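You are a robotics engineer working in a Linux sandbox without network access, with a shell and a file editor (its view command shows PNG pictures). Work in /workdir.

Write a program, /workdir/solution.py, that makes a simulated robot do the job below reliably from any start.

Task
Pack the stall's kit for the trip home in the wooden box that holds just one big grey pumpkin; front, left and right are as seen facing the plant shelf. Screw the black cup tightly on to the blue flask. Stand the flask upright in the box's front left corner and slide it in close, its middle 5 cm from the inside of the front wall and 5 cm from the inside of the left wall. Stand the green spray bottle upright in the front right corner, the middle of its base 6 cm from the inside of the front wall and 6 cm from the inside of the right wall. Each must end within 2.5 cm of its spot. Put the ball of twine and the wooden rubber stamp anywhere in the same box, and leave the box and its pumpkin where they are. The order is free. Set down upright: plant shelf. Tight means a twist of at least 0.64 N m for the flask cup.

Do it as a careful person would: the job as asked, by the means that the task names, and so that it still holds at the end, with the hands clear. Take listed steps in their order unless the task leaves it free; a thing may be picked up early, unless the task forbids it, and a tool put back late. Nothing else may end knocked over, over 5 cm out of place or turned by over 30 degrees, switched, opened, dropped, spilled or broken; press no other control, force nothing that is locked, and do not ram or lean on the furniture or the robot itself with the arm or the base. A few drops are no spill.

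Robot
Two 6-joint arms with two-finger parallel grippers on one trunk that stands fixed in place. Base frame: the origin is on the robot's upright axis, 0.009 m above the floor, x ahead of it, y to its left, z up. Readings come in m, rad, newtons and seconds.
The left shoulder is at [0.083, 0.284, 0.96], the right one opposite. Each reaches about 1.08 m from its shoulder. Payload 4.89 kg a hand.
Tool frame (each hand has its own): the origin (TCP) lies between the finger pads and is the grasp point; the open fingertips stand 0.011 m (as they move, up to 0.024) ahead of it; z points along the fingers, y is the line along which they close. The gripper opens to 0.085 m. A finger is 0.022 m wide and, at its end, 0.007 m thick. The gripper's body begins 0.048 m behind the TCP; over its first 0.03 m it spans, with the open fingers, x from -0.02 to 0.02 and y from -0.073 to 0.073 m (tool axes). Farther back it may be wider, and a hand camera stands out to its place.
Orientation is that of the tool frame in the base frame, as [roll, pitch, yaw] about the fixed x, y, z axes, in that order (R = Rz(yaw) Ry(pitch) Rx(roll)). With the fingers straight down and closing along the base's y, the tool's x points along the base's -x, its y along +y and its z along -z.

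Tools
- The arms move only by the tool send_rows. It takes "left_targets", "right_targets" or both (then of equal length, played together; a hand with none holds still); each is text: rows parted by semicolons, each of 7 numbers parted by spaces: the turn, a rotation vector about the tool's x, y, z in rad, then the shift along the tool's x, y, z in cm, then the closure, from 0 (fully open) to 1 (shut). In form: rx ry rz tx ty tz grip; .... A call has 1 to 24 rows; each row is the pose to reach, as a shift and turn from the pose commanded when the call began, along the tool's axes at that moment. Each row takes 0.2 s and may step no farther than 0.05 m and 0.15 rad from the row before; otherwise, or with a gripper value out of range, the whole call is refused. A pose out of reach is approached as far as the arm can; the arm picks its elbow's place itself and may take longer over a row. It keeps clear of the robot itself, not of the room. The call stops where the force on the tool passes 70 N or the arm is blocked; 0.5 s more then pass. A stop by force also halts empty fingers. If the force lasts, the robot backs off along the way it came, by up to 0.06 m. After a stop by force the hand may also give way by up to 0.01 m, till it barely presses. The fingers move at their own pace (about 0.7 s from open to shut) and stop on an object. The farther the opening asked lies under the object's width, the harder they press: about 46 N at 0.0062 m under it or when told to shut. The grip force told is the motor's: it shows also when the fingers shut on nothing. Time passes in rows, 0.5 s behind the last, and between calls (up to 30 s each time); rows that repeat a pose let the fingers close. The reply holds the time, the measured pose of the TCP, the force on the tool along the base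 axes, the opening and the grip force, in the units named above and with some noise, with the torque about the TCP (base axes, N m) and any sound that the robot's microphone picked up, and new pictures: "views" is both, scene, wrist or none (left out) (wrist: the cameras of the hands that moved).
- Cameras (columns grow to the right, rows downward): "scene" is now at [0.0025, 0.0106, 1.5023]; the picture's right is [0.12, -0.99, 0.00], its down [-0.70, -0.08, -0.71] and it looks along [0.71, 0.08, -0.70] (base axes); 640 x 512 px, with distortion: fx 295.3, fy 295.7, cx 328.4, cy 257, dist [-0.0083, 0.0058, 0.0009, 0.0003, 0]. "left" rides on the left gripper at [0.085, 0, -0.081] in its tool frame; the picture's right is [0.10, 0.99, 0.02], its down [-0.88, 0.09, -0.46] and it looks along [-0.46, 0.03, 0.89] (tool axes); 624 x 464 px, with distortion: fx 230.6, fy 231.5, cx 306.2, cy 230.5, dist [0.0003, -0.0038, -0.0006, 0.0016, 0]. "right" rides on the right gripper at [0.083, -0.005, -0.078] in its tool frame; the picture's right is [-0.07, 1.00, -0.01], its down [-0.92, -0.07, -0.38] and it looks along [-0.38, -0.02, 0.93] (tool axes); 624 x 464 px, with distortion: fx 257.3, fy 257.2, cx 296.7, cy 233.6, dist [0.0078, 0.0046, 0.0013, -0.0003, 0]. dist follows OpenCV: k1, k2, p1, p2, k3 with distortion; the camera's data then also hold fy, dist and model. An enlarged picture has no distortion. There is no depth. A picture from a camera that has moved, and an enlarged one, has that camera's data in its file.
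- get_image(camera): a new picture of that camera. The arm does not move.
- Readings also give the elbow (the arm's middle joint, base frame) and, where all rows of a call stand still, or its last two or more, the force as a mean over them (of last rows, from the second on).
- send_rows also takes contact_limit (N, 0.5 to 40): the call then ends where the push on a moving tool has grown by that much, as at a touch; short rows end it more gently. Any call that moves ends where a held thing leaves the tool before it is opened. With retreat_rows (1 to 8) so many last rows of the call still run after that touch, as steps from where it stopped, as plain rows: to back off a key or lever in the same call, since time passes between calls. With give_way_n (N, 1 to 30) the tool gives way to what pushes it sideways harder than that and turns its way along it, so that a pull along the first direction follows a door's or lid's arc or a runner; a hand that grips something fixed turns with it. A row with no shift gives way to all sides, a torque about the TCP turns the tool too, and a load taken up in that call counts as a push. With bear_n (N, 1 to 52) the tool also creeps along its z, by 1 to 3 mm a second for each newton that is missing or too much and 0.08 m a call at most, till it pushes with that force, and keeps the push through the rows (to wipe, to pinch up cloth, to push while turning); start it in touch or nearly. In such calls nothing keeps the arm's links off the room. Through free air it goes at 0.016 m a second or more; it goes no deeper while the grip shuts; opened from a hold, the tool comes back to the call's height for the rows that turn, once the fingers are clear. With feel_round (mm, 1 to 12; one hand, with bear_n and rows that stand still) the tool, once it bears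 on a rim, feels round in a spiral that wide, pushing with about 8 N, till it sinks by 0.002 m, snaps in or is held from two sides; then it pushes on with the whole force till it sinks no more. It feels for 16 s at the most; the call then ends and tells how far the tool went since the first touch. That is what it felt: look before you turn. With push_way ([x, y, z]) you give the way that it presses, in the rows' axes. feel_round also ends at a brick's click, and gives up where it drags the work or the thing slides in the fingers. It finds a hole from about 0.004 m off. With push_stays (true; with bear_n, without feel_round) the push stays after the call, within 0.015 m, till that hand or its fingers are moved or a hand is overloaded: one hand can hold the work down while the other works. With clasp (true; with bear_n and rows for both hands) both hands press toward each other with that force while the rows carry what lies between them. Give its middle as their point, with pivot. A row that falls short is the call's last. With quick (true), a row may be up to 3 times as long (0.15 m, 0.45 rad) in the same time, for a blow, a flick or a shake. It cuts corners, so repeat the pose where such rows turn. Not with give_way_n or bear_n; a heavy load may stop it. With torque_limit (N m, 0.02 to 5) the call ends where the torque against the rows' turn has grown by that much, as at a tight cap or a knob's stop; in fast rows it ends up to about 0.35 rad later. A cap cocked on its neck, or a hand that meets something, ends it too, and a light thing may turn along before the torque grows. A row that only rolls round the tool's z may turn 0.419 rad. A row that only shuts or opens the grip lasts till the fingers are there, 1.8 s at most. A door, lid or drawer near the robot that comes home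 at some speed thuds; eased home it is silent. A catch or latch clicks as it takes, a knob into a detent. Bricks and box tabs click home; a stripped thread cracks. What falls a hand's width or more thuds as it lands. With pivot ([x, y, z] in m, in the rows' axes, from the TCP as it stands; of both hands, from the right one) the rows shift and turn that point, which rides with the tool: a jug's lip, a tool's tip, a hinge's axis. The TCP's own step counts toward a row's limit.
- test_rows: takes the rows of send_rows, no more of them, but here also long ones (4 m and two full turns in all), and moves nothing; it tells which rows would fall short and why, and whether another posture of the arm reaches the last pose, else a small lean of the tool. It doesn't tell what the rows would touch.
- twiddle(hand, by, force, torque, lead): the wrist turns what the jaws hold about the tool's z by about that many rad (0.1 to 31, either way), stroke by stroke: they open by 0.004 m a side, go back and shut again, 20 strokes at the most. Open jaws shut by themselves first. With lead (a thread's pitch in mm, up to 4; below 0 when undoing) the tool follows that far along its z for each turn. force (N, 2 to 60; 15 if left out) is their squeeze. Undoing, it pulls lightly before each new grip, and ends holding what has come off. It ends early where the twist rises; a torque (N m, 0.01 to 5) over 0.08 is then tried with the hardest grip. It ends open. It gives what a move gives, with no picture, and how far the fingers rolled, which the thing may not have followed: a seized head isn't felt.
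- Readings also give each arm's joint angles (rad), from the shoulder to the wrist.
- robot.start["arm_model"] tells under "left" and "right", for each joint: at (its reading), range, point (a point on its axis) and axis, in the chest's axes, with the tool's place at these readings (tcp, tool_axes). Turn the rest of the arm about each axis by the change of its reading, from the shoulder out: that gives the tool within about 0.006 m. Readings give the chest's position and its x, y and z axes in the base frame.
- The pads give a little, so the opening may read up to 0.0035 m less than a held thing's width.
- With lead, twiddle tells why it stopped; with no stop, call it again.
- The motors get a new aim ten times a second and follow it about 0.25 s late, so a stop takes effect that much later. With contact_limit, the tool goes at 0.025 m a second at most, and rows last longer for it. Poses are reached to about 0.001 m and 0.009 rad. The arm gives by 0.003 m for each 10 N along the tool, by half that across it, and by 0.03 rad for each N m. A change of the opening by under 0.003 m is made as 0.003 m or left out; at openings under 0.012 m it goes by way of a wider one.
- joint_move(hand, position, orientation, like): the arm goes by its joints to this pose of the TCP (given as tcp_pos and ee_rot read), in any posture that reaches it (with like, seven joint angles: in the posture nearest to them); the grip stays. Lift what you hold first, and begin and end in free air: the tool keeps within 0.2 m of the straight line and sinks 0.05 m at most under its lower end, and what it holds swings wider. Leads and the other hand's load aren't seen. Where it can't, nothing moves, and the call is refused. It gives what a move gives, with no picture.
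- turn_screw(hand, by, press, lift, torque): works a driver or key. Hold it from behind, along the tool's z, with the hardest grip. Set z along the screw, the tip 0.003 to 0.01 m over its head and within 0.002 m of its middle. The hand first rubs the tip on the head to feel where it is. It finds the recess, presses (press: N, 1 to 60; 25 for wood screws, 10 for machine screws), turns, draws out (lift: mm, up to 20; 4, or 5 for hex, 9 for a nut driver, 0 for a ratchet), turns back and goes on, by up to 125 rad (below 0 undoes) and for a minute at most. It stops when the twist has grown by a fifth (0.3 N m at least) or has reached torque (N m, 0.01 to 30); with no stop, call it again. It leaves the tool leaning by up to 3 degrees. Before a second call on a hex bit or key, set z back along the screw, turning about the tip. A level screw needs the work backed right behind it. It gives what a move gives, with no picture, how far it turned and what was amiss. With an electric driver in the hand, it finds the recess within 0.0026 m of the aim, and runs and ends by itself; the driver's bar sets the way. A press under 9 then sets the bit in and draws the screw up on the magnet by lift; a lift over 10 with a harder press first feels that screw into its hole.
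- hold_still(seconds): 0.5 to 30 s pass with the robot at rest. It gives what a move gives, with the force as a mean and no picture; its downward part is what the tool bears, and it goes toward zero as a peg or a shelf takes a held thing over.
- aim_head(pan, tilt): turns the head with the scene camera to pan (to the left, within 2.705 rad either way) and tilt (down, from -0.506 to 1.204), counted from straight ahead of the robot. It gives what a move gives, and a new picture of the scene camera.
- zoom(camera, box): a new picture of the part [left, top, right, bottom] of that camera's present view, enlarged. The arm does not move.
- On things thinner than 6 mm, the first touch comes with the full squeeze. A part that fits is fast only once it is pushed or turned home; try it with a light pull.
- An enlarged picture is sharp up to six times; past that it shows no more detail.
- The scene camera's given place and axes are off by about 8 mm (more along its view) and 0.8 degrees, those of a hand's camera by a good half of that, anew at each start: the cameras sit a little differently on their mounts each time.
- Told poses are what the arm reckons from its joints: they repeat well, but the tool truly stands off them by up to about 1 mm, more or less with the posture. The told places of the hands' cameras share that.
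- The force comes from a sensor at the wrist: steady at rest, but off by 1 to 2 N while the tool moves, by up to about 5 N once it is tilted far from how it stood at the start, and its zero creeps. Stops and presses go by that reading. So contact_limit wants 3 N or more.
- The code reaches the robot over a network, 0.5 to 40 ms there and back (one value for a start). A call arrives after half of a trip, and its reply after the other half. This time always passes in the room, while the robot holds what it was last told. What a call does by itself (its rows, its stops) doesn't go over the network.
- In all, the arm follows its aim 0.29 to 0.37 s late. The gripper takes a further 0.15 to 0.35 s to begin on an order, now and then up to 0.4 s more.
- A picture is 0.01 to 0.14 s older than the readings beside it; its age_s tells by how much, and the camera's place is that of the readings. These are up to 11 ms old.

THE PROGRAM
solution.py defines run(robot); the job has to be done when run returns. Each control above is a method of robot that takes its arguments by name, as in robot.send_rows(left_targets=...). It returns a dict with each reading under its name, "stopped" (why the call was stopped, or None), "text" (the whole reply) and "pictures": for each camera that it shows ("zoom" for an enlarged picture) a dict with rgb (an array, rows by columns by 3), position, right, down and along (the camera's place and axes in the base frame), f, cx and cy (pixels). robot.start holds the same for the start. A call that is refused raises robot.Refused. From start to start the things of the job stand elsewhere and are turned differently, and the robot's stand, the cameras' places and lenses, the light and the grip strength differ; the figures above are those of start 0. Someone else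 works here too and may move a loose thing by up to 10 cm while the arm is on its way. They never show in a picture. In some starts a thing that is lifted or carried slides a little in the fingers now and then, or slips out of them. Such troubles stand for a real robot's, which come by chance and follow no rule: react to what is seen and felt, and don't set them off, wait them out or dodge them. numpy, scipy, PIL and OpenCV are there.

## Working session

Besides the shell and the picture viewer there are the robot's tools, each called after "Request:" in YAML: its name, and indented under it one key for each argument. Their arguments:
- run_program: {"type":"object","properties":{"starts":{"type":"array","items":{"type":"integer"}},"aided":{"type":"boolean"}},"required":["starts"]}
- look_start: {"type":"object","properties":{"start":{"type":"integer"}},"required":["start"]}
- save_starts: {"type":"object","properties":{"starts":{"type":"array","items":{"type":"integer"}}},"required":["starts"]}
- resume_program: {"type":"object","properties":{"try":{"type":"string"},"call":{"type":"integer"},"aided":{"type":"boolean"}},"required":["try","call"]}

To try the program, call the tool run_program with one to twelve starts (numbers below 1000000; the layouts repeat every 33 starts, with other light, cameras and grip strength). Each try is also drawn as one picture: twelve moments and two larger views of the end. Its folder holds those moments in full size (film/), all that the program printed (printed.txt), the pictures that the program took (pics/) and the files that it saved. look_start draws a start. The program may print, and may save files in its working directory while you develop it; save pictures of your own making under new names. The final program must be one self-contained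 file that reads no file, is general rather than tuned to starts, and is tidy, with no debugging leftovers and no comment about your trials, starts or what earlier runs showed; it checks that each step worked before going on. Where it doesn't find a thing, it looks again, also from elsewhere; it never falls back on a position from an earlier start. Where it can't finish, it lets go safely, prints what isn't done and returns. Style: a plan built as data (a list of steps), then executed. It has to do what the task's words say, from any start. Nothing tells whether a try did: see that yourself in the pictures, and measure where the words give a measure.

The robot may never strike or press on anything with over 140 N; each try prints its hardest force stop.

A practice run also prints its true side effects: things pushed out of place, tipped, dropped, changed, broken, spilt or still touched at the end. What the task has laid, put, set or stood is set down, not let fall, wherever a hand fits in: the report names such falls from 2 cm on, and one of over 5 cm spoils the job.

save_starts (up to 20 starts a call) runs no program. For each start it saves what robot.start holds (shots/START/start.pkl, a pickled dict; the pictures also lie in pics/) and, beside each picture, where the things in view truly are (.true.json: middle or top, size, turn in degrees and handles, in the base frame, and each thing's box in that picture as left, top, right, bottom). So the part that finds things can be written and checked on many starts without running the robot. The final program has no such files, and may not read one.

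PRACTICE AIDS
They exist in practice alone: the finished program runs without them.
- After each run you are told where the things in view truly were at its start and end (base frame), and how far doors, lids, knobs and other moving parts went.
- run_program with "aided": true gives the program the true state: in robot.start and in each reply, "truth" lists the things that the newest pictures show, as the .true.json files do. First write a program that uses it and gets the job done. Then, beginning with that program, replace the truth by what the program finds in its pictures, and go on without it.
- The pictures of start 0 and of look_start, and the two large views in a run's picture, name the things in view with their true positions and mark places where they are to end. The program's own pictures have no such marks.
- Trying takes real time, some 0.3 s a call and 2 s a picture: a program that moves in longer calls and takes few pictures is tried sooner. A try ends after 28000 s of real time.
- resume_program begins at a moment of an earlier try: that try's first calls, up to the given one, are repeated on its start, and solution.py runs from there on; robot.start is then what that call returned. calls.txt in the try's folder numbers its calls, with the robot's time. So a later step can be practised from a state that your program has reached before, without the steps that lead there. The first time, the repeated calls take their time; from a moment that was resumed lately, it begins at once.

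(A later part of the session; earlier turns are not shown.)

```bash
cd /workdir; mkdir -p dev; cat > dev/truth.py <<'E'
import json,pickle,glob
def truth(s):
    T={}
    for c in ['left','right','scene']:
        for t in json.load(open(f'/workdir/shots/{s}/pics/000_{c}.true.json'))['things']:
            n=t['name']+('_top' if 'top' in t else '')
            T[n]=t
    return T
def start(s): return pickle.load(open(f'/workdir/shots/{s}/start.pkl','rb'))
E
cd dev; python3 -c "
from truth import *
import collections
names=collections.Counter()
for s in range(33): names.update(truth(s).keys())
print(names)
for n in names:
    print('==',n)
    for s in range(33):
        t=truth(s).get(n)
        if t: print(s,{k:v for k,v in t.items() if k not in('name','box','moves','shut_open')}.values())
" | sed 's/dict_values//'
```

```text
Counter({'flask cup': 33, 'vacuum flask': 33, 'left wooden box_top': 33, 'plant mister': 33, 'twine ball': 33, 'left wooden box': 33, 'rubber stamp': 33, 'plant mister trigger': 33})
== flask cup
0 ([[0.528, 0.32, 0.784], [0.074, 0.072, 0.066], -90.0, 0, [0.751, 0.817]])
1 ([[0.544, 0.258, 0.799], [0.074, 0.072, 0.066], -93.0, 0, [0.766, 0.832]])
2 ([[0.535, 0.187, 0.794], [0.074, 0.072, 0.066], -97.0, 0, [0.761, 0.827]])
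3 ([[0.51, 0.273, 0.79], [0.074, 0.072, 0.066], -90.0, 0, [0.757, 0.823]])
4 ([[0.502, 0.293, 0.787], [0.074, 0.072, 0.066], -84.0, 0, [0.754, 0.82]])
5 ([[0.549, 0.27, 0.802], [0.074, 0.072, 0.066], -86.0, 0, [0.769, 0.835]])
6 ([[0.586, 0.216, 0.784], [0.074, 0.072, 0.066], -95.0, 0, [0.75, 0.817]])
7 ([[0.536, 0.302, 0.797], [0.074, 0.072, 0.066], -92.0, 0, [0.764, 0.83]])
8 ([[0.508, 0.296, 0.8], [0.074, 0.072, 0.066], -89.0, 0, [0.767, 0.833]])
9 ([[0.539, 0.337, 0.797], [0.074, 0.072, 0.066], -89.0, 0, [0.764, 0.83]])
10 ([[0.554, 0.291, 0.795], [0.074, 0.072, 0.066], -90.0, 0, [0.762, 0.828]])
11 ([[0.517, 0.237, 0.803], [0.074, 0.072, 0.066], -93.0, 0, [0.77, 0.836]])
12 ([[0.549, 0.371, 0.794], [0.074, 0.072, 0.066], -85.0, 0, [0.761, 0.827]])
13 ([[0.567, 0.227, 0.79], [0.074, 0.072, 0.066], -93.0, 0, [0.757, 0.823]])
14 ([[0.518, 0.298, 0.792], [0.074, 0.072, 0.066], -90.0, 0, [0.759, 0.825]])
15 ([[0.526, 0.263, 0.798], [0.074, 0.072, 0.066], -92.0, 0, [0.765, 0.831]])
16 ([[0.559, 0.271, 0.791], [0.074, 0.072, 0.066], -91.0, 0, [0.757, 0.824]])
17 ([[0.523, 0.324, 0.787], [0.074, 0.072, 0.066], -87.0, 0, [0.754, 0.82]])
18 ([[0.549, 0.36, 0.788], [0.074, 0.072, 0.066], -83.0, 0, [0.755, 0.821]])
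19 ([[0.539, 0.202, 0.787], [0.074, 0.072, 0.066], -94.0, 0, [0.754, 0.82]])
20 ([[0.524, 0.296, 0.788], [0.074, 0.072, 0.066], -83.0, 0, [0.755, 0.821]])
21 ([[0.601, 0.284, 0.792], [0.074, 0.072, 0.066], -91.0, 0, [0.759, 0.825]])
22 ([[0.533, 0.361, 0.803], [0.074, 0.072, 0.066], -85.0, 0, [0.77, 0.836]])
23 ([[0.598, 0.317, 0.786], [0.074, 0.072, 0.066], -91.0, 0, [0.753, 0.82]])
24 ([[0.532, 0.338, 0.8], [0.074, 0.072, 0.066], -85.0, 0, [0.767, 0.833]])
25 ([[0.548, 0.324, 0.79], [0.074, 0.072, 0.066], -88.0, 0, [0.757, 0.823]])
26 ([[0.562, 0.277, 0.788], [0.074, 0.072, 0.066], -93.0, 0, [0.755, 0.821]])
27 ([[0.533, 0.375, 0.803], [0.074, 0.072, 0.066], -85.0, 0, [0.77, 0.836]])
28 ([[0.493, 0.307, 0.794], [0.074, 0.072, 0.066], -85.0, 0, [0.761, 0.827]])
29 ([[0.495, 0.353, 0.801], [0.074, 0.072, 0.066], -86.0, 0, [0.768, 0.834]])
30 ([[0.544, 0.292, 0.797], [0.074, 0.072, 0.066], -93.0, 0, [0.764, 0.83]])
31 ([[0.501, 0.354, 0.802], [0.074, 0.072, 0.066], -85.0, 0, [0.769, 0.835]])
32 ([[0.54, 0.284, 0.791], [0.074, 0.072, 0.066], -87.0, 0, [0.758, 0.824]])
== vacuum flask
0 ([[0.539, 0.199, 0.877], [0.076, 0.076, 0.253], -154.0, 0, [0.751, 1.004]])
1 ([[0.533, 0.147, 0.893], [0.076, 0.076, 0.253], 30.0, 0, [0.766, 1.019]])
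2 ([[0.645, 0.051, 0.887], [0.076, 0.076, 0.253], -152.0, 0, [0.761, 1.014]])
3 ([[0.517, 0.138, 0.883], [0.076, 0.076, 0.253], -10.0, 0, [0.757, 1.01]])
4 ([[0.602, 0.258, 0.881], [0.076, 0.076, 0.253], -82.0, 0, [0.754, 1.007]])
5 ([[0.681, 0.126, 0.895], [0.076, 0.076, 0.253], 152.0, 0, [0.769, 1.022]])
6 ([[0.611, 0.119, 0.877], [0.076, 0.076, 0.253], -105.0, 0, [0.75, 1.003]])
7 ([[0.532, 0.151, 0.891], [0.076, 0.076, 0.253], 59.0, 0, [0.764, 1.017]])
8 ([[0.544, 0.184, 0.893], [0.076, 0.076, 0.253], 74.0, 0, [0.767, 1.02]])
9 ([[0.557, 0.197, 0.89], [0.076, 0.076, 0.253], -91.0, 0, [0.764, 1.017]])
10 ([[0.687, 0.263, 0.889], [0.076, 0.076, 0.253], 97.0, 0, [0.762, 1.015]])
11 ([[0.472, 0.088, 0.896], [0.076, 0.076, 0.253], 145.0, 0, [0.77, 1.023]])
12 ([[0.565, 0.237, 0.887], [0.076, 0.076, 0.253], -18.0, 0, [0.761, 1.014]])
13 ([[0.669, 0.165, 0.884], [0.076, 0.076, 0.253], 180.0, 0, [0.757, 1.01]])
14 ([[0.566, 0.168, 0.886], [0.076, 0.076, 0.253], 53.0, 0, [0.759, 1.012]])
15 ([[0.497, 0.112, 0.891], [0.076, 0.076, 0.253], -143.0, 0, [0.765, 1.018]])
16 ([[0.563, 0.151, 0.884], [0.076, 0.076, 0.253], -60.0, 0, [0.757, 1.01]])
17 ([[0.515, 0.208, 0.88], [0.076, 0.076, 0.253], 82.0, 0, [0.754, 1.007]])
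18 ([[0.531, 0.205, 0.881], [0.076, 0.076, 0.253], 89.0, 0, [0.755, 1.008]])
19 ([[0.516, 0.075, 0.88], [0.076, 0.076, 0.253], 26.0, 0, [0.754, 1.007]])
20 ([[0.549, 0.153, 0.882], [0.076, 0.076, 0.253], -67.0, 0, [0.755, 1.008]])
21 ([[0.733, 0.233, 0.885], [0.076, 0.076, 0.253], -17.0, 0, [0.759, 1.012]])
22 ([[0.655, 0.444, 0.896], [0.076, 0.076, 0.253], 106.0, 0, [0.77, 1.023]])
23 ([[0.594, 0.179, 0.88], [0.076, 0.076, 0.253], 124.0, 0, [0.753, 1.006]])
24 ([[0.527, 0.207, 0.893], [0.076, 0.076, 0.253], -158.0, 0, [0.767, 1.02]])
25 ([[0.517, 0.213, 0.883], [0.076, 0.076, 0.253], -42.0, 0, [0.757, 1.01]])
26 ([[0.56, 0.165, 0.881], [0.076, 0.076, 0.253], -72.0, 0, [0.755, 1.008]])
27 ([[0.51, 0.246, 0.896], [0.076, 0.076, 0.253], -176.0, 0, [0.77, 1.023]])
28 ([[0.537, 0.208, 0.887], [0.076, 0.076, 0.253], 124.0, 0, [0.761, 1.014]])
29 ([[0.6, 0.413, 0.895], [0.076, 0.076, 0.253], -116.0, 0, [0.768, 1.021]])
30 ([[0.528, 0.146, 0.891], [0.076, 0.076, 0.253], 141.0, 0, [0.764, 1.017]])
31 ([[0.603, 0.255, 0.896], [0.076, 0.076, 0.253], 2.0, 0, [0.769, 1.022]])
32 ([[0.597, 0.158, 0.884], [0.076, 0.076, 0.253], -152.0, 0, [0.758, 1.011]])
== left wooden box_top
0 ([[0.906, -0.194, 0.72], [0.287, 0.45], -90.0])
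1 ([[0.894, -0.275, 0.735], [0.287, 0.45], -93.0])
2 ([[0.846, -0.369, 0.73], [0.287, 0.45], -97.0])
3 ([[0.887, -0.241, 0.726], [0.287, 0.45], -90.0])
4 ([[0.93, -0.179, 0.723], [0.287, 0.45], -84.0])
5 ([[0.956, -0.221, 0.738], [0.287, 0.45], -86.0])
6 ([[0.919, -0.328, 0.719], [0.287, 0.45], -95.0])
7 ([[0.896, -0.225, 0.733], [0.287, 0.45], -92.0])
8 ([[0.895, -0.211, 0.736], [0.287, 0.45], -89.0])
9 ([[0.924, -0.171, 0.733], [0.287, 0.45], -89.0])
10 ([[0.932, -0.222, 0.731], [0.287, 0.45], -90.0])
11 ([[0.867, -0.295, 0.739], [0.287, 0.45], -93.0])
12 ([[0.969, -0.109, 0.73], [0.287, 0.45], -85.0])
13 ([[0.912, -0.31, 0.726], [0.287, 0.45], -93.0])
14 ([[0.894, -0.217, 0.728], [0.287, 0.45], -90.0])
15 ([[0.889, -0.262, 0.734], [0.287, 0.45], -92.0])
16 ([[0.926, -0.25, 0.726], [0.287, 0.45], -91.0])
17 ([[0.928, -0.168, 0.723], [0.287, 0.45], -87.0])
18 ([[0.985, -0.105, 0.724], [0.287, 0.45], -83.0])
19 ([[0.881, -0.336, 0.723], [0.287, 0.45], -94.0])
20 ([[0.958, -0.171, 0.724], [0.287, 0.45], -83.0])
21 ([[0.972, -0.234, 0.728], [0.287, 0.45], -91.0])
22 ([[0.949, -0.122, 0.739], [0.287, 0.45], -85.0])
23 ([[0.969, -0.201, 0.722], [0.287, 0.45], -91.0])
24 ([[0.954, -0.139, 0.736], [0.287, 0.45], -85.0])
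25 ([[0.939, -0.18, 0.726], [0.287, 0.45], -88.0])
26 ([[0.914, -0.254, 0.724], [0.287, 0.45], -93.0])
27 ([[0.956, -0.102, 0.739], [0.287, 0.45], -85.0])
28 ([[0.91, -0.175, 0.73], [0.287, 0.45], -85.0])
29 ([[0.906, -0.135, 0.737], [0.287, 0.45], -86.0])
30 ([[0.892, -0.242, 0.733], [0.287, 0.45], -93.0])
31 ([[0.92, -0.126, 0.738], [0.287, 0.45], -85.0])
32 ([[0.944, -0.209, 0.727], [0.287, 0.45], -87.0])
== plant mister
0 ([[0.695, 0.542, 0.863], [0.099, 0.052, 0.225], -90.0, 0, [0.751, 0.976]])
1 ([[0.615, 0.546, 0.879], [0.099, 0.052, 0.225], -93.0, 0, [0.766, 0.991]])
2 ([[0.646, 0.221, 0.873], [0.099, 0.052, 0.225], -97.0, 0, [0.761, 0.985]])
3 ([[0.47, 0.469, 0.869], [0.099, 0.052, 0.225], -90.0, 0, [0.757, 0.982]])
4 ([[0.465, 0.463, 0.867], [0.099, 0.052, 0.225], -84.0, 0, [0.754, 0.979]])
5 ([[0.739, 0.473, 0.881], [0.099, 0.052, 0.225], -86.0, 0, [0.769, 0.994]])
6 ([[0.768, 0.361, 0.863], [0.099, 0.052, 0.225], -95.0, 0, [0.75, 0.975]])
7 ([[0.544, 0.584, 0.877], [0.099, 0.052, 0.225], -92.0, 0, [0.764, 0.989]])
8 ([[0.555, 0.448, 0.879], [0.099, 0.052, 0.225], -89.0, 0, [0.767, 0.992]])
9 ([[0.481, 0.559, 0.876], [0.099, 0.052, 0.225], -89.0, 0, [0.764, 0.989]])
10 ([[0.73, 0.498, 0.875], [0.099, 0.052, 0.225], -90.0, 0, [0.762, 0.987]])
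11 ([[0.578, 0.461, 0.882], [0.099, 0.052, 0.225], -93.0, 0, [0.77, 0.994]])
12 ([[0.561, 0.473, 0.873], [0.099, 0.052, 0.225], -85.0, 0, [0.761, 0.986]])
13 ([[0.812, 0.299, 0.869], [0.099, 0.052, 0.225], -93.0, 0, [0.757, 0.982]])
14 ([[0.494, 0.529, 0.872], [0.099, 0.052, 0.225], -90.0, 0, [0.759, 0.984]])
15 ([[0.583, 0.457, 0.877], [0.099, 0.052, 0.225], -92.0, 0, [0.765, 0.989]])
16 ([[0.472, 0.262, 0.87], [0.099, 0.052, 0.225], -91.0, 0, [0.757, 0.982]])
17 ([[0.486, 0.565, 0.866], [0.099, 0.052, 0.225], -87.0, 0, [0.754, 0.979]])
18 ([[0.742, 0.599, 0.867], [0.099, 0.052, 0.225], -83.0, 0, [0.755, 0.98]])
19 ([[0.451, 0.222, 0.866], [0.099, 0.052, 0.225], -94.0, 0, [0.754, 0.978]])
20 ([[0.633, 0.316, 0.868], [0.099, 0.052, 0.225], -83.0, 0, [0.755, 0.98]])
21 ([[0.58, 0.401, 0.871], [0.099, 0.052, 0.225], -91.0, 0, [0.759, 0.984]])
22 ([[0.74, 0.544, 0.882], [0.099, 0.052, 0.225], -85.0, 0, [0.77, 0.995]])
23 ([[0.653, 0.486, 0.866], [0.099, 0.052, 0.225], -91.0, 0, [0.753, 0.978]])
24 ([[0.639, 0.531, 0.879], [0.099, 0.052, 0.225], -85.0, 0, [0.767, 0.992]])
25 ([[0.651, 0.532, 0.869], [0.099, 0.052, 0.225], -88.0, 0, [0.757, 0.982]])
26 ([[0.733, 0.445, 0.867], [0.099, 0.052, 0.225], -93.0, 0, [0.755, 0.98]])
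27 ([[0.648, 0.516, 0.882], [0.099, 0.052, 0.225], -85.0, 0, [0.77, 0.994]])
28 ([[0.741, 0.257, 0.873], [0.099, 0.052, 0.225], -85.0, 0, [0.761, 0.986]])
29 ([[0.674, 0.537, 0.881], [0.099, 0.052, 0.225], -86.0, 0, [0.768, 0.993]])
30 ([[0.625, 0.586, 0.877], [0.099, 0.052, 0.225], -93.0, 0, [0.764, 0.989]])
31 ([[0.671, 0.566, 0.882], [0.099, 0.052, 0.225], -85.0, 0, [0.769, 0.994]])
32 ([[0.733, 0.354, 0.87], [0.099, 0.052, 0.225], -87.0, 0, [0.758, 0.983]])
== twine ball
0 ([[0.672, 0.238, 0.787], [0.077, 0.077, 0.073], 45.0, 0, [0.751, 0.824]])
1 ([[0.744, 0.223, 0.799], [0.069, 0.069, 0.065], -126.0, 0, [0.766, 0.831]])
2 ([[0.757, 0.161, 0.797], [0.077, 0.077, 0.073], 67.0, 0, [0.761, 0.833]])
3 ([[0.723, 0.137, 0.793], [0.077, 0.077, 0.073], 62.0, 0, [0.757, 0.83]])
4 ([[0.596, 0.425, 0.789], [0.073, 0.073, 0.07], -64.0, 0, [0.754, 0.824]])
5 ([[0.731, 0.355, 0.805], [0.076, 0.076, 0.072], 17.0, 0, [0.769, 0.841]])
6 ([[0.799, 0.095, 0.785], [0.073, 0.073, 0.069], 74.0, 0, [0.75, 0.82]])
7 ([[0.761, 0.333, 0.798], [0.071, 0.071, 0.067], 72.0, 0, [0.764, 0.831]])
8 ([[0.721, 0.288, 0.804], [0.077, 0.077, 0.073], -174.0, 0, [0.767, 0.84]])
9 ([[0.583, 0.45, 0.799], [0.075, 0.075, 0.071], 44.0, 0, [0.764, 0.835]])
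10 ([[0.783, 0.28, 0.796], [0.071, 0.071, 0.068], 6.0, 0, [0.762, 0.83]])
11 ([[0.703, 0.203, 0.805], [0.074, 0.074, 0.07], -42.0, 0, [0.77, 0.84]])
12 ([[0.686, 0.255, 0.797], [0.077, 0.077, 0.073], 22.0, 0, [0.761, 0.834]])
13 ([[0.783, 0.063, 0.79], [0.07, 0.07, 0.066], 145.0, 0, [0.757, 0.824]])
14 ([[0.758, 0.367, 0.795], [0.075, 0.075, 0.072], -83.0, 0, [0.759, 0.831]])
15 ([[0.746, 0.336, 0.801], [0.077, 0.077, 0.073], -35.0, 0, [0.765, 0.838]])
16 ([[0.686, 0.228, 0.79], [0.068, 0.068, 0.065], -134.0, 0, [0.757, 0.822]])
17 ([[0.651, 0.28, 0.786], [0.067, 0.067, 0.064], -91.0, 0, [0.754, 0.817]])
18 ([[0.736, 0.479, 0.791], [0.076, 0.076, 0.072], -106.0, 0, [0.755, 0.827]])
19 ([[0.743, 0.046, 0.789], [0.074, 0.074, 0.07], -14.0, 0, [0.754, 0.824]])
20 ([[0.73, 0.424, 0.787], [0.067, 0.067, 0.064], -44.0, 0, [0.755, 0.819]])
21 ([[0.84, 0.386, 0.795], [0.076, 0.076, 0.072], -105.0, 0, [0.759, 0.831]])
22 ([[0.644, 0.24, 0.805], [0.073, 0.073, 0.069], -43.0, 0, [0.77, 0.839]])
23 ([[0.729, 0.162, 0.788], [0.074, 0.074, 0.07], -163.0, 0, [0.753, 0.824]])
24 ([[0.744, 0.462, 0.801], [0.072, 0.072, 0.069], 97.0, 0, [0.767, 0.835]])
25 ([[0.725, 0.328, 0.792], [0.074, 0.074, 0.07], -39.0, 0, [0.757, 0.827]])
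26 ([[0.688, 0.259, 0.79], [0.073, 0.073, 0.069], 172.0, 0, [0.755, 0.824]])
27 ([[0.748, 0.543, 0.802], [0.068, 0.068, 0.065], 108.0, 0, [0.77, 0.835]])
28 ([[0.648, 0.287, 0.793], [0.066, 0.066, 0.063], 180.0, 0, [0.761, 0.824]])
29 ([[0.673, 0.231, 0.801], [0.068, 0.068, 0.065], -158.0, 0, [0.768, 0.833]])
30 ([[0.705, 0.169, 0.796], [0.067, 0.067, 0.063], 172.0, 0, [0.764, 0.828]])
31 ([[0.647, 0.363, 0.801], [0.068, 0.068, 0.065], -137.0, 0, [0.769, 0.834]])
32 ([[0.764, 0.225, 0.793], [0.074, 0.074, 0.07], -33.0, 0, [0.758, 0.828]])
== left wooden box
0 ([[0.908, -0.193, 0.778], [0.331, 0.515, 0.134], -90.0, 0, [0.711, 0.845]])
1 ([[0.897, -0.275, 0.793], [0.331, 0.515, 0.134], -93.0, 0, [0.726, 0.86]])
2 ([[0.848, -0.369, 0.788], [0.331, 0.515, 0.134], -97.0, 0, [0.721, 0.855]])
3 ([[0.889, -0.241, 0.784], [0.331, 0.515, 0.134], -90.0, 0, [0.717, 0.851]])
4 ([[0.932, -0.178, 0.781], [0.331, 0.515, 0.134], -84.0, 0, [0.714, 0.848]])
5 ([[0.958, -0.22, 0.796], [0.331, 0.515, 0.134], -86.0, 0, [0.729, 0.863]])
6 ([[0.921, -0.328, 0.777], [0.331, 0.515, 0.134], -95.0, 0, [0.71, 0.844]])
7 ([[0.898, -0.224, 0.791], [0.331, 0.515, 0.134], -92.0, 0, [0.724, 0.858]])
8 ([[0.897, -0.21, 0.794], [0.331, 0.515, 0.134], -89.0, 0, [0.727, 0.861]])
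9 ([[0.926, -0.171, 0.791], [0.331, 0.515, 0.134], -89.0, 0, [0.724, 0.858]])
10 ([[0.934, -0.222, 0.789], [0.331, 0.515, 0.134], -90.0, 0, [0.722, 0.856]])
11 ([[0.87, -0.295, 0.797], [0.331, 0.515, 0.134], -93.0, 0, [0.73, 0.864]])
12 ([[0.971, -0.108, 0.788], [0.331, 0.515, 0.134], -85.0, 0, [0.721, 0.855]])
13 ([[0.914, -0.31, 0.784], [0.331, 0.515, 0.134], -93.0, 0, [0.717, 0.851]])
14 ([[0.896, -0.216, 0.786], [0.331, 0.515, 0.134], -90.0, 0, [0.719, 0.853]])
15 ([[0.891, -0.261, 0.792], [0.331, 0.515, 0.134], -92.0, 0, [0.725, 0.859]])
16 ([[0.929, -0.25, 0.784], [0.331, 0.515, 0.134], -91.0, 0, [0.717, 0.851]])
17 ([[0.93, -0.167, 0.781], [0.331, 0.515, 0.134], -87.0, 0, [0.714, 0.848]])
18 ([[0.987, -0.104, 0.782], [0.331, 0.515, 0.134], -83.0, 0, [0.715, 0.849]])
19 ([[0.884, -0.336, 0.781], [0.331, 0.515, 0.134], -94.0, 0, [0.714, 0.848]])
20 ([[0.96, -0.17, 0.782], [0.331, 0.515, 0.134], -83.0, 0, [0.715, 0.849]])
21 ([[0.974, -0.234, 0.786], [0.331, 0.515, 0.134], -91.0, 0, [0.719, 0.853]])
22 ([[0.951, -0.121, 0.797], [0.331, 0.515, 0.134], -85.0, 0, [0.73, 0.864]])
23 ([[0.972, -0.2, 0.78], [0.331, 0.515, 0.134], -91.0, 0, [0.713, 0.847]])
24 ([[0.957, -0.139, 0.794], [0.331, 0.515, 0.134], -85.0, 0, [0.727, 0.861]])
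25 ([[0.941, -0.179, 0.784], [0.331, 0.515, 0.134], -88.0, 0, [0.717, 0.851]])
26 ([[0.916, -0.254, 0.782], [0.331, 0.515, 0.134], -93.0, 0, [0.715, 0.849]])
27 ([[0.959, -0.102, 0.797], [0.331, 0.515, 0.134], -85.0, 0, [0.73, 0.864]])
28 ([[0.912, -0.175, 0.788], [0.331, 0.515, 0.134], -85.0, 0, [0.721, 0.855]])
29 ([[0.908, -0.134, 0.795], [0.331, 0.515, 0.134], -86.0, 0, [0.728, 0.862]])
30 ([[0.894, -0.242, 0.791], [0.331, 0.515, 0.134], -93.0, 0, [0.724, 0.858]])
31 ([[0.923, -0.125, 0.796], [0.331, 0.515, 0.134], -85.0, 0, [0.729, 0.863]])
32 ([[0.946, -0.209, 0.785], [0.331, 0.515, 0.134], -87.0, 0, [0.718, 0.852]])
== rubber stamp
0 ([[0.726, 0.338, 0.79], [0.062, 0.032, 0.078], -11.0, 0, [0.751, 0.829], [[0.726, 0.338, 0.812]]])
1 ([[0.691, 0.127, 0.805], [0.062, 0.032, 0.078], -151.0, 0, [0.766, 0.844], [[0.691, 0.127, 0.827]]])
2 ([[0.757, 0.063, 0.8], [0.062, 0.032, 0.078], -112.0, 0, [0.761, 0.839], [[0.757, 0.063, 0.821]]])
3 ([[0.635, 0.227, 0.796], [0.062, 0.032, 0.078], 169.0, 0, [0.757, 0.835], [[0.635, 0.227, 0.818]]])
4 ([[0.505, 0.208, 0.793], [0.062, 0.032, 0.078], -173.0, 0, [0.754, 0.832], [[0.505, 0.208, 0.815]]])
5 ([[0.69, 0.253, 0.808], [0.062, 0.032, 0.078], -25.0, 0, [0.769, 0.847], [[0.69, 0.253, 0.83]]])
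6 ([[0.702, 0.118, 0.789], [0.062, 0.032, 0.078], -34.0, 0, [0.75, 0.828], [[0.702, 0.118, 0.811]]])
7 ([[0.773, 0.171, 0.803], [0.062, 0.032, 0.078], 179.0, 0, [0.764, 0.842], [[0.773, 0.171, 0.825]]])
8 ([[0.713, 0.191, 0.806], [0.062, 0.032, 0.078], -149.0, 0, [0.767, 0.845], [[0.713, 0.191, 0.828]]])
9 ([[0.773, 0.196, 0.803], [0.062, 0.032, 0.078], 120.0, 0, [0.764, 0.842], [[0.773, 0.196, 0.825]]])
10 ([[0.629, 0.127, 0.801], [0.062, 0.032, 0.078], -128.0, 0, [0.762, 0.84], [[0.629, 0.127, 0.823]]])
11 ([[0.759, 0.069, 0.809], [0.062, 0.032, 0.078], -79.0, 0, [0.77, 0.848], [[0.759, 0.069, 0.831]]])
12 ([[0.778, 0.421, 0.8], [0.062, 0.032, 0.078], -44.0, 0, [0.761, 0.839], [[0.778, 0.421, 0.822]]])
13 ([[0.707, 0.267, 0.796], [0.062, 0.032, 0.078], 2.0, 0, [0.757, 0.835], [[0.707, 0.267, 0.818]]])
14 ([[0.68, 0.217, 0.798], [0.062, 0.032, 0.078], -37.0, 0, [0.759, 0.837], [[0.68, 0.217, 0.82]]])
15 ([[0.686, 0.094, 0.804], [0.062, 0.032, 0.078], -130.0, 0, [0.765, 0.843], [[0.686, 0.094, 0.825]]])
16 ([[0.749, 0.348, 0.796], [0.062, 0.032, 0.078], -127.0, 0, [0.757, 0.835], [[0.749, 0.348, 0.818]]])
17 ([[0.683, 0.203, 0.793], [0.062, 0.032, 0.078], 22.0, 0, [0.754, 0.832], [[0.683, 0.203, 0.815]]])
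18 ([[0.647, 0.288, 0.794], [0.062, 0.032, 0.078], -34.0, 0, [0.755, 0.833], [[0.647, 0.288, 0.816]]])
19 ([[0.604, 0.154, 0.793], [0.062, 0.032, 0.078], -89.0, 0, [0.754, 0.832], [[0.604, 0.154, 0.814]]])
20 ([[0.66, 0.23, 0.794], [0.062, 0.032, 0.078], -2.0, 0, [0.755, 0.833], [[0.66, 0.23, 0.816]]])
21 ([[0.823, 0.134, 0.798], [0.062, 0.032, 0.078], -68.0, 0, [0.759, 0.837], [[0.823, 0.134, 0.82]]])
22 ([[0.678, 0.348, 0.809], [0.062, 0.032, 0.078], 26.0, 0, [0.77, 0.848], [[0.678, 0.348, 0.831]]])
23 ([[0.727, 0.261, 0.792], [0.062, 0.032, 0.078], 37.0, 0, [0.753, 0.831], [[0.727, 0.261, 0.814]]])
24 ([[0.639, 0.29, 0.806], [0.062, 0.032, 0.078], -148.0, 0, [0.767, 0.845], [[0.639, 0.29, 0.828]]])
25 ([[0.749, 0.169, 0.796], [0.062, 0.032, 0.078], -140.0, 0, [0.757, 0.835], [[0.749, 0.169, 0.818]]])
26 ([[0.675, 0.153, 0.794], [0.062, 0.032, 0.078], -138.0, 0, [0.755, 0.833], [[0.675, 0.153, 0.816]]])
27 ([[0.603, 0.276, 0.809], [0.062, 0.032, 0.078], -54.0, 0, [0.77, 0.848], [[0.603, 0.276, 0.83]]])
28 ([[0.694, 0.152, 0.8], [0.062, 0.032, 0.078], -165.0, 0, [0.761, 0.839], [[0.694, 0.152, 0.822]]])
29 ([[0.567, 0.247, 0.807], [0.062, 0.032, 0.078], 114.0, 0, [0.768, 0.846], [[0.567, 0.247, 0.829]]])
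30 ([[0.775, 0.35, 0.803], [0.062, 0.032, 0.078], -15.0, 0, [0.764, 0.842], [[0.775, 0.35, 0.825]]])
31 ([[0.705, 0.235, 0.808], [0.062, 0.032, 0.078], 109.0, 0, [0.769, 0.847], [[0.705, 0.235, 0.83]]])
32 ([[0.466, 0.193, 0.797], [0.062, 0.032, 0.078], 99.0, 0, [0.758, 0.836], [[0.466, 0.193, 0.819]]])
== plant mister trigger
0 ([[0.695, 0.572, 0.931], [[0.695, 0.579, 0.926]], [-1.0, 0.0, 0.0], [0.695, 0.568, 0.954], -0.0])
1 ([[0.616, 0.577, 0.946], [[0.616, 0.583, 0.941]], [-1.0, 0.05, 0.0], [0.616, 0.572, 0.969], -0.0])
2 ([[0.649, 0.252, 0.941], [[0.65, 0.258, 0.936]], [-0.99, 0.12, 0.0], [0.649, 0.248, 0.964], -0.0])
3 ([[0.47, 0.499, 0.937], [[0.47, 0.506, 0.932]], [-1.0, 0.0, 0.0], [0.47, 0.495, 0.96], -0.0])
4 ([[0.461, 0.493, 0.935], [[0.461, 0.5, 0.929]], [-0.99, -0.11, 0.0], [0.462, 0.489, 0.957], -0.0])
5 ([[0.737, 0.504, 0.949], [[0.736, 0.511, 0.944]], [-1.0, -0.06, 0.0], [0.737, 0.5, 0.972], -0.0])
6 ([[0.771, 0.391, 0.931], [[0.772, 0.398, 0.925]], [-1.0, 0.08, 0.0], [0.771, 0.387, 0.953], -0.0])
7 ([[0.545, 0.615, 0.945], [[0.545, 0.622, 0.939]], [-1.0, 0.03, 0.0], [0.544, 0.611, 0.967], -0.0])
8 ([[0.554, 0.479, 0.947], [[0.554, 0.486, 0.942]], [-1.0, -0.02, 0.0], [0.554, 0.475, 0.97], -0.0])
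9 ([[0.481, 0.589, 0.944], [[0.481, 0.596, 0.939]], [-1.0, -0.02, 0.0], [0.481, 0.585, 0.967], -0.0])
10 ([[0.73, 0.529, 0.943], [[0.73, 0.536, 0.937]], [-1.0, 0.0, 0.0], [0.73, 0.525, 0.965], -0.0])
11 ([[0.579, 0.492, 0.95], [[0.58, 0.499, 0.945]], [-1.0, 0.05, 0.0], [0.579, 0.488, 0.973], -0.0])
12 ([[0.559, 0.503, 0.941], [[0.558, 0.51, 0.936]], [-1.0, -0.09, 0.0], [0.559, 0.499, 0.964], -0.0])
13 ([[0.814, 0.33, 0.937], [[0.814, 0.337, 0.932]], [-1.0, 0.06, 0.0], [0.814, 0.326, 0.96], -0.0])
14 ([[0.494, 0.559, 0.939], [[0.494, 0.566, 0.934]], [-1.0, 0.0, 0.0], [0.494, 0.555, 0.962], -0.0])
15 ([[0.584, 0.488, 0.945], [[0.584, 0.494, 0.94]], [-1.0, 0.03, 0.0], [0.584, 0.483, 0.968], -0.0])
16 ([[0.472, 0.293, 0.938], [[0.472, 0.3, 0.932]], [-1.0, 0.02, 0.0], [0.472, 0.289, 0.96], -0.0])
17 ([[0.484, 0.596, 0.934], [[0.484, 0.603, 0.929]], [-1.0, -0.06, 0.0], [0.485, 0.592, 0.957], -0.0])
18 ([[0.738, 0.629, 0.935], [[0.737, 0.636, 0.93]], [-0.99, -0.12, 0.0], [0.739, 0.625, 0.958], -0.0])
19 ([[0.453, 0.252, 0.934], [[0.453, 0.259, 0.929]], [-1.0, 0.07, 0.0], [0.452, 0.248, 0.957], -0.0])
20 ([[0.63, 0.347, 0.935], [[0.629, 0.354, 0.93]], [-0.99, -0.12, 0.0], [0.63, 0.343, 0.958], -0.0])
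21 ([[0.58, 0.432, 0.939], [[0.58, 0.438, 0.934]], [-1.0, 0.01, 0.0], [0.58, 0.427, 0.962], -0.0])
22 ([[0.737, 0.575, 0.95], [[0.737, 0.582, 0.945]], [-1.0, -0.08, 0.0], [0.738, 0.571, 0.973], -0.0])
23 ([[0.653, 0.517, 0.934], [[0.653, 0.524, 0.928]], [-1.0, 0.01, 0.0], [0.653, 0.513, 0.956], -0.0])
24 ([[0.637, 0.562, 0.947], [[0.636, 0.569, 0.942]], [-1.0, -0.09, 0.0], [0.637, 0.558, 0.97], -0.0])
25 ([[0.65, 0.563, 0.937], [[0.65, 0.57, 0.932]], [-1.0, -0.03, 0.0], [0.65, 0.559, 0.96], -0.0])
26 ([[0.735, 0.476, 0.935], [[0.735, 0.483, 0.93]], [-1.0, 0.05, 0.0], [0.734, 0.472, 0.958], -0.0])
27 ([[0.645, 0.547, 0.95], [[0.644, 0.554, 0.945]], [-1.0, -0.09, 0.0], [0.645, 0.543, 0.973], -0.0])
28 ([[0.739, 0.288, 0.941], [[0.738, 0.295, 0.936]], [-1.0, -0.08, 0.0], [0.739, 0.284, 0.964], -0.0])
29 ([[0.672, 0.567, 0.949], [[0.672, 0.574, 0.943]], [-1.0, -0.07, 0.0], [0.672, 0.563, 0.971], -0.0])
30 ([[0.627, 0.616, 0.945], [[0.627, 0.623, 0.939]], [-1.0, 0.06, 0.0], [0.626, 0.612, 0.967], -0.0])
31 ([[0.668, 0.597, 0.949], [[0.668, 0.604, 0.944]], [-1.0, -0.09, 0.0], [0.669, 0.593, 0.972], -0.0])
32 ([[0.732, 0.385, 0.938], [[0.731, 0.392, 0.933]], [-1.0, -0.05, 0.0], [0.732, 0.381, 0.961], -0.0])
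```

```bash
cd /workdir/dev; python3 -c "
from truth import *
import numpy as np, cv2
for s in range(33):
    d=start(s); print(s,d['left_tcp_pos'],d['right_tcp_pos'],d['head pan, tilt'],d['left_ee_rot'][2],d['right_ee_rot'][2],[d['pictures'][c]['f'] for c in ('scene','left','right')],[d['pictures'][c]['rgb'].shape[:2] for c in ('scene','left','right')])
for k in range(3):
    ims=[]
    for s in range(k*12,k*12+12):
        im=cv2.resize(start(s%33)['pictures']['scene']['rgb'][:,:,::-1],(640,512))[40:400]
        im=cv2.putText(im.copy(),str(s),(10,30),0,1,(0,255,255),2); ims.append(im)
    cv2.imwrite(f'm{k}.jpg',np.vstack([np.hstack(ims[i*3:i*3+3]) for i in range(4)]))
"
```

```text
0 [0.5813, 0.3724, 1.1606] [0.4618, -0.1095, 1.18] [0.119, 0.778] 3.142 3.14 [295.3, 230.6, 257.3] [(512, 640), (464, 624), (464, 624)]
1 [0.542, 0.2793, 1.1517] [0.4563, -0.1305, 1.23] [0.054, 0.684] 3.14 3.14 [259.6, 232.0, 226.2] [(512, 640), (464, 624), (464, 624)]
2 [0.5358, 0.1648, 1.1533] [0.4382, -0.1798, 1.2251] [-0.082, 0.911] -3.141 3.141 [302.5, 268.2, 214.2] [(512, 640), (464, 624), (464, 624)]
3 [0.4866, 0.2778, 1.1448] [0.4494, -0.1519, 1.2305] [0.192, 0.71] -3.141 3.141 [300.0, 278.8, 218.8] [(512, 640), (464, 624), (464, 624)]
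4 [0.4624, 0.3166, 1.2036] [0.4728, -0.0422, 1.1737] [0.222, 0.88] -3.141 3.141 [325.8, 234.6, 280.2] [(512, 640), (464, 624), (464, 624)]
5 [0.5622, 0.428, 1.175] [0.3814, -0.0725, 1.2203] [0.175, 0.77] -3.141 3.142 [263.2, 229.3, 263.3] [(512, 640), (464, 624), (464, 624)]
6 [0.4822, 0.2859, 1.2011] [0.5277, -0.1891, 1.1381] [0.12, 0.822] -3.142 3.14 [242.6, 211.1, 300.0] [(512, 640), (464, 624), (464, 624)]
7 [0.4826, 0.2849, 1.2356] [0.3828, -0.0674, 1.2185] [0.106, 0.859] 3.14 3.14 [254.0, 239.3, 252.5] [(512, 640), (464, 624), (464, 624)]
8 [0.4867, 0.2781, 1.2485] [0.4644, -0.092, 1.1572] [0.161, 0.831] 3.142 -3.14 [317.2, 228.9, 247.2] [(512, 640), (464, 624), (464, 624)]
9 [0.4548, 0.4296, 1.1601] [0.3865, -0.037, 1.2578] [0.246, 0.628] 3.14 -3.141 [267.1, 239.4, 262.1] [(512, 640), (464, 624), (464, 624)]
10 [0.4767, 0.2949, 1.187] [0.4719, -0.0458, 1.1673] [0.143, 0.822] -3.141 3.141 [321.4, 263.2, 224.2] [(512, 640), (464, 624), (464, 624)]
11 [0.4672, 0.31, 1.2152] [0.3774, -0.089, 1.2426] [0.03, 0.871] -3.142 3.141 [265.8, 256.6, 254.6] [(512, 640), (464, 624), (464, 624)]
12 [0.4641, 0.4388, 1.1583] [0.4749, -0.0089, 1.1491] [0.3, 0.929] 3.142 3.14 [278.9, 261.3, 255.1] [(512, 640), (464, 624), (464, 624)]
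13 [0.4953, 0.3278, 1.2159] [0.5304, -0.1799, 1.1626] [0.031, 0.761] 3.141 3.141 [355.8, 218.3, 258.5] [(512, 640), (464, 624), (464, 624)]
14 [0.4636, 0.3153, 1.2116] [0.462, -0.1071, 1.1732] [0.195, 0.808] 3.142 3.141 [358.8, 258.8, 220.6] [(512, 640), (464, 624), (464, 624)]
15 [0.4662, 0.3111, 1.2151] [0.462, -0.1088, 1.1755] [0.204, 0.876] -3.142 -3.141 [250.2, 213.0, 229.7] [(512, 640), (464, 624), (464, 624)]
16 [0.4836, 0.2837, 1.2011] [0.4666, -0.0871, 1.1654] [-0.08, 0.82] 3.142 3.142 [248.4, 268.6, 219.0] [(512, 640), (464, 624), (464, 624)]
17 [0.563, 0.4324, 1.1774] [0.3863, -0.0358, 1.2278] [0.206, 0.703] -3.141 3.142 [339.0, 236.4, 213.7] [(512, 640), (464, 624), (464, 624)]
18 [0.5042, 0.4545, 1.2375] [0.3837, -0.0566, 1.1973] [0.232, 0.77] 3.141 3.141 [335.0, 219.9, 245.7] [(512, 640), (464, 624), (464, 624)]
19 [0.506, 0.2412, 1.1711] [0.5018, -0.2506, 1.2008] [-0.133, 0.749] -3.142 3.14 [269.2, 246.0, 257.2] [(512, 640), (464, 624), (464, 624)]
20 [0.4629, 0.3161, 1.2062] [0.5375, -0.16, 1.14] [0.173, 0.642] -3.142 -3.142 [294.7, 259.3, 277.5] [(512, 640), (464, 624), (464, 624)]
21 [0.4524, 0.3311, 1.2098] [0.4692, -0.0719, 1.1965] [0.068, 0.771] 3.142 3.14 [330.3, 242.0, 252.1] [(512, 640), (464, 624), (464, 624)]
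22 [0.5628, 0.5751, 1.1659] [0.47, -0.0668, 1.1679] [0.155, 0.679] -3.142 -3.142 [298.5, 249.5, 246.9] [(512, 640), (464, 624), (464, 624)]
23 [0.6041, 0.3955, 1.1387] [0.4592, -0.1181, 1.1932] [0.208, 0.735] -3.141 3.141 [299.8, 282.7, 251.5] [(512, 640), (464, 624), (464, 624)]
24 [0.4994, 0.4768, 1.2444] [0.3829, -0.0587, 1.2297] [0.265, 0.902] -3.141 -3.14 [264.4, 212.2, 241.1] [(512, 640), (464, 624), (464, 624)]
25 [0.5194, 0.3251, 1.2362] [0.3814, -0.071, 1.2434] [0.251, 0.71] 3.141 3.142 [251.0, 234.7, 252.5] [(512, 640), (464, 624), (464, 624)]
26 [0.5237, 0.2858, 1.1938] [0.4477, -0.1561, 1.2386] [-0.012, 0.841] -3.141 -3.142 [271.2, 245.2, 258.9] [(512, 640), (464, 624), (464, 624)]
27 [0.4536, 0.4517, 1.164] [0.3836, -0.0578, 1.2347] [0.223, 0.812] 3.141 -3.142 [335.1, 229.6, 253.2] [(512, 640), (464, 624), (464, 624)]
28 [0.5446, 0.4493, 1.2269] [0.3804, -0.0758, 1.2406] [0.126, 0.665] 3.14 -3.141 [321.3, 243.6, 250.6] [(512, 640), (464, 624), (464, 624)]
29 [0.477, 0.3847, 1.1742] [0.4715, -0.0529, 1.1758] [0.29, 0.728] -3.14 -3.141 [259.0, 218.6, 286.2] [(512, 640), (464, 624), (464, 624)]
30 [0.5268, 0.3374, 1.1814] [0.4694, -0.0695, 1.1827] [0.171, 0.686] 3.141 3.14 [239.3, 257.5, 278.3] [(512, 640), (464, 624), (464, 624)]
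31 [0.4829, 0.3903, 1.2122] [0.3828, -0.0612, 1.2413] [0.229, 0.859] -3.141 3.14 [328.9, 233.3, 249.8] [(512, 640), (464, 624), (464, 624)]
32 [0.5696, 0.4046, 1.147] [0.3836, -0.0567, 1.2371] [0.157, 0.719] -3.142 -3.141 [298.5, 253.9, 231.8] [(512, 640), (464, 624), (464, 624)]
```

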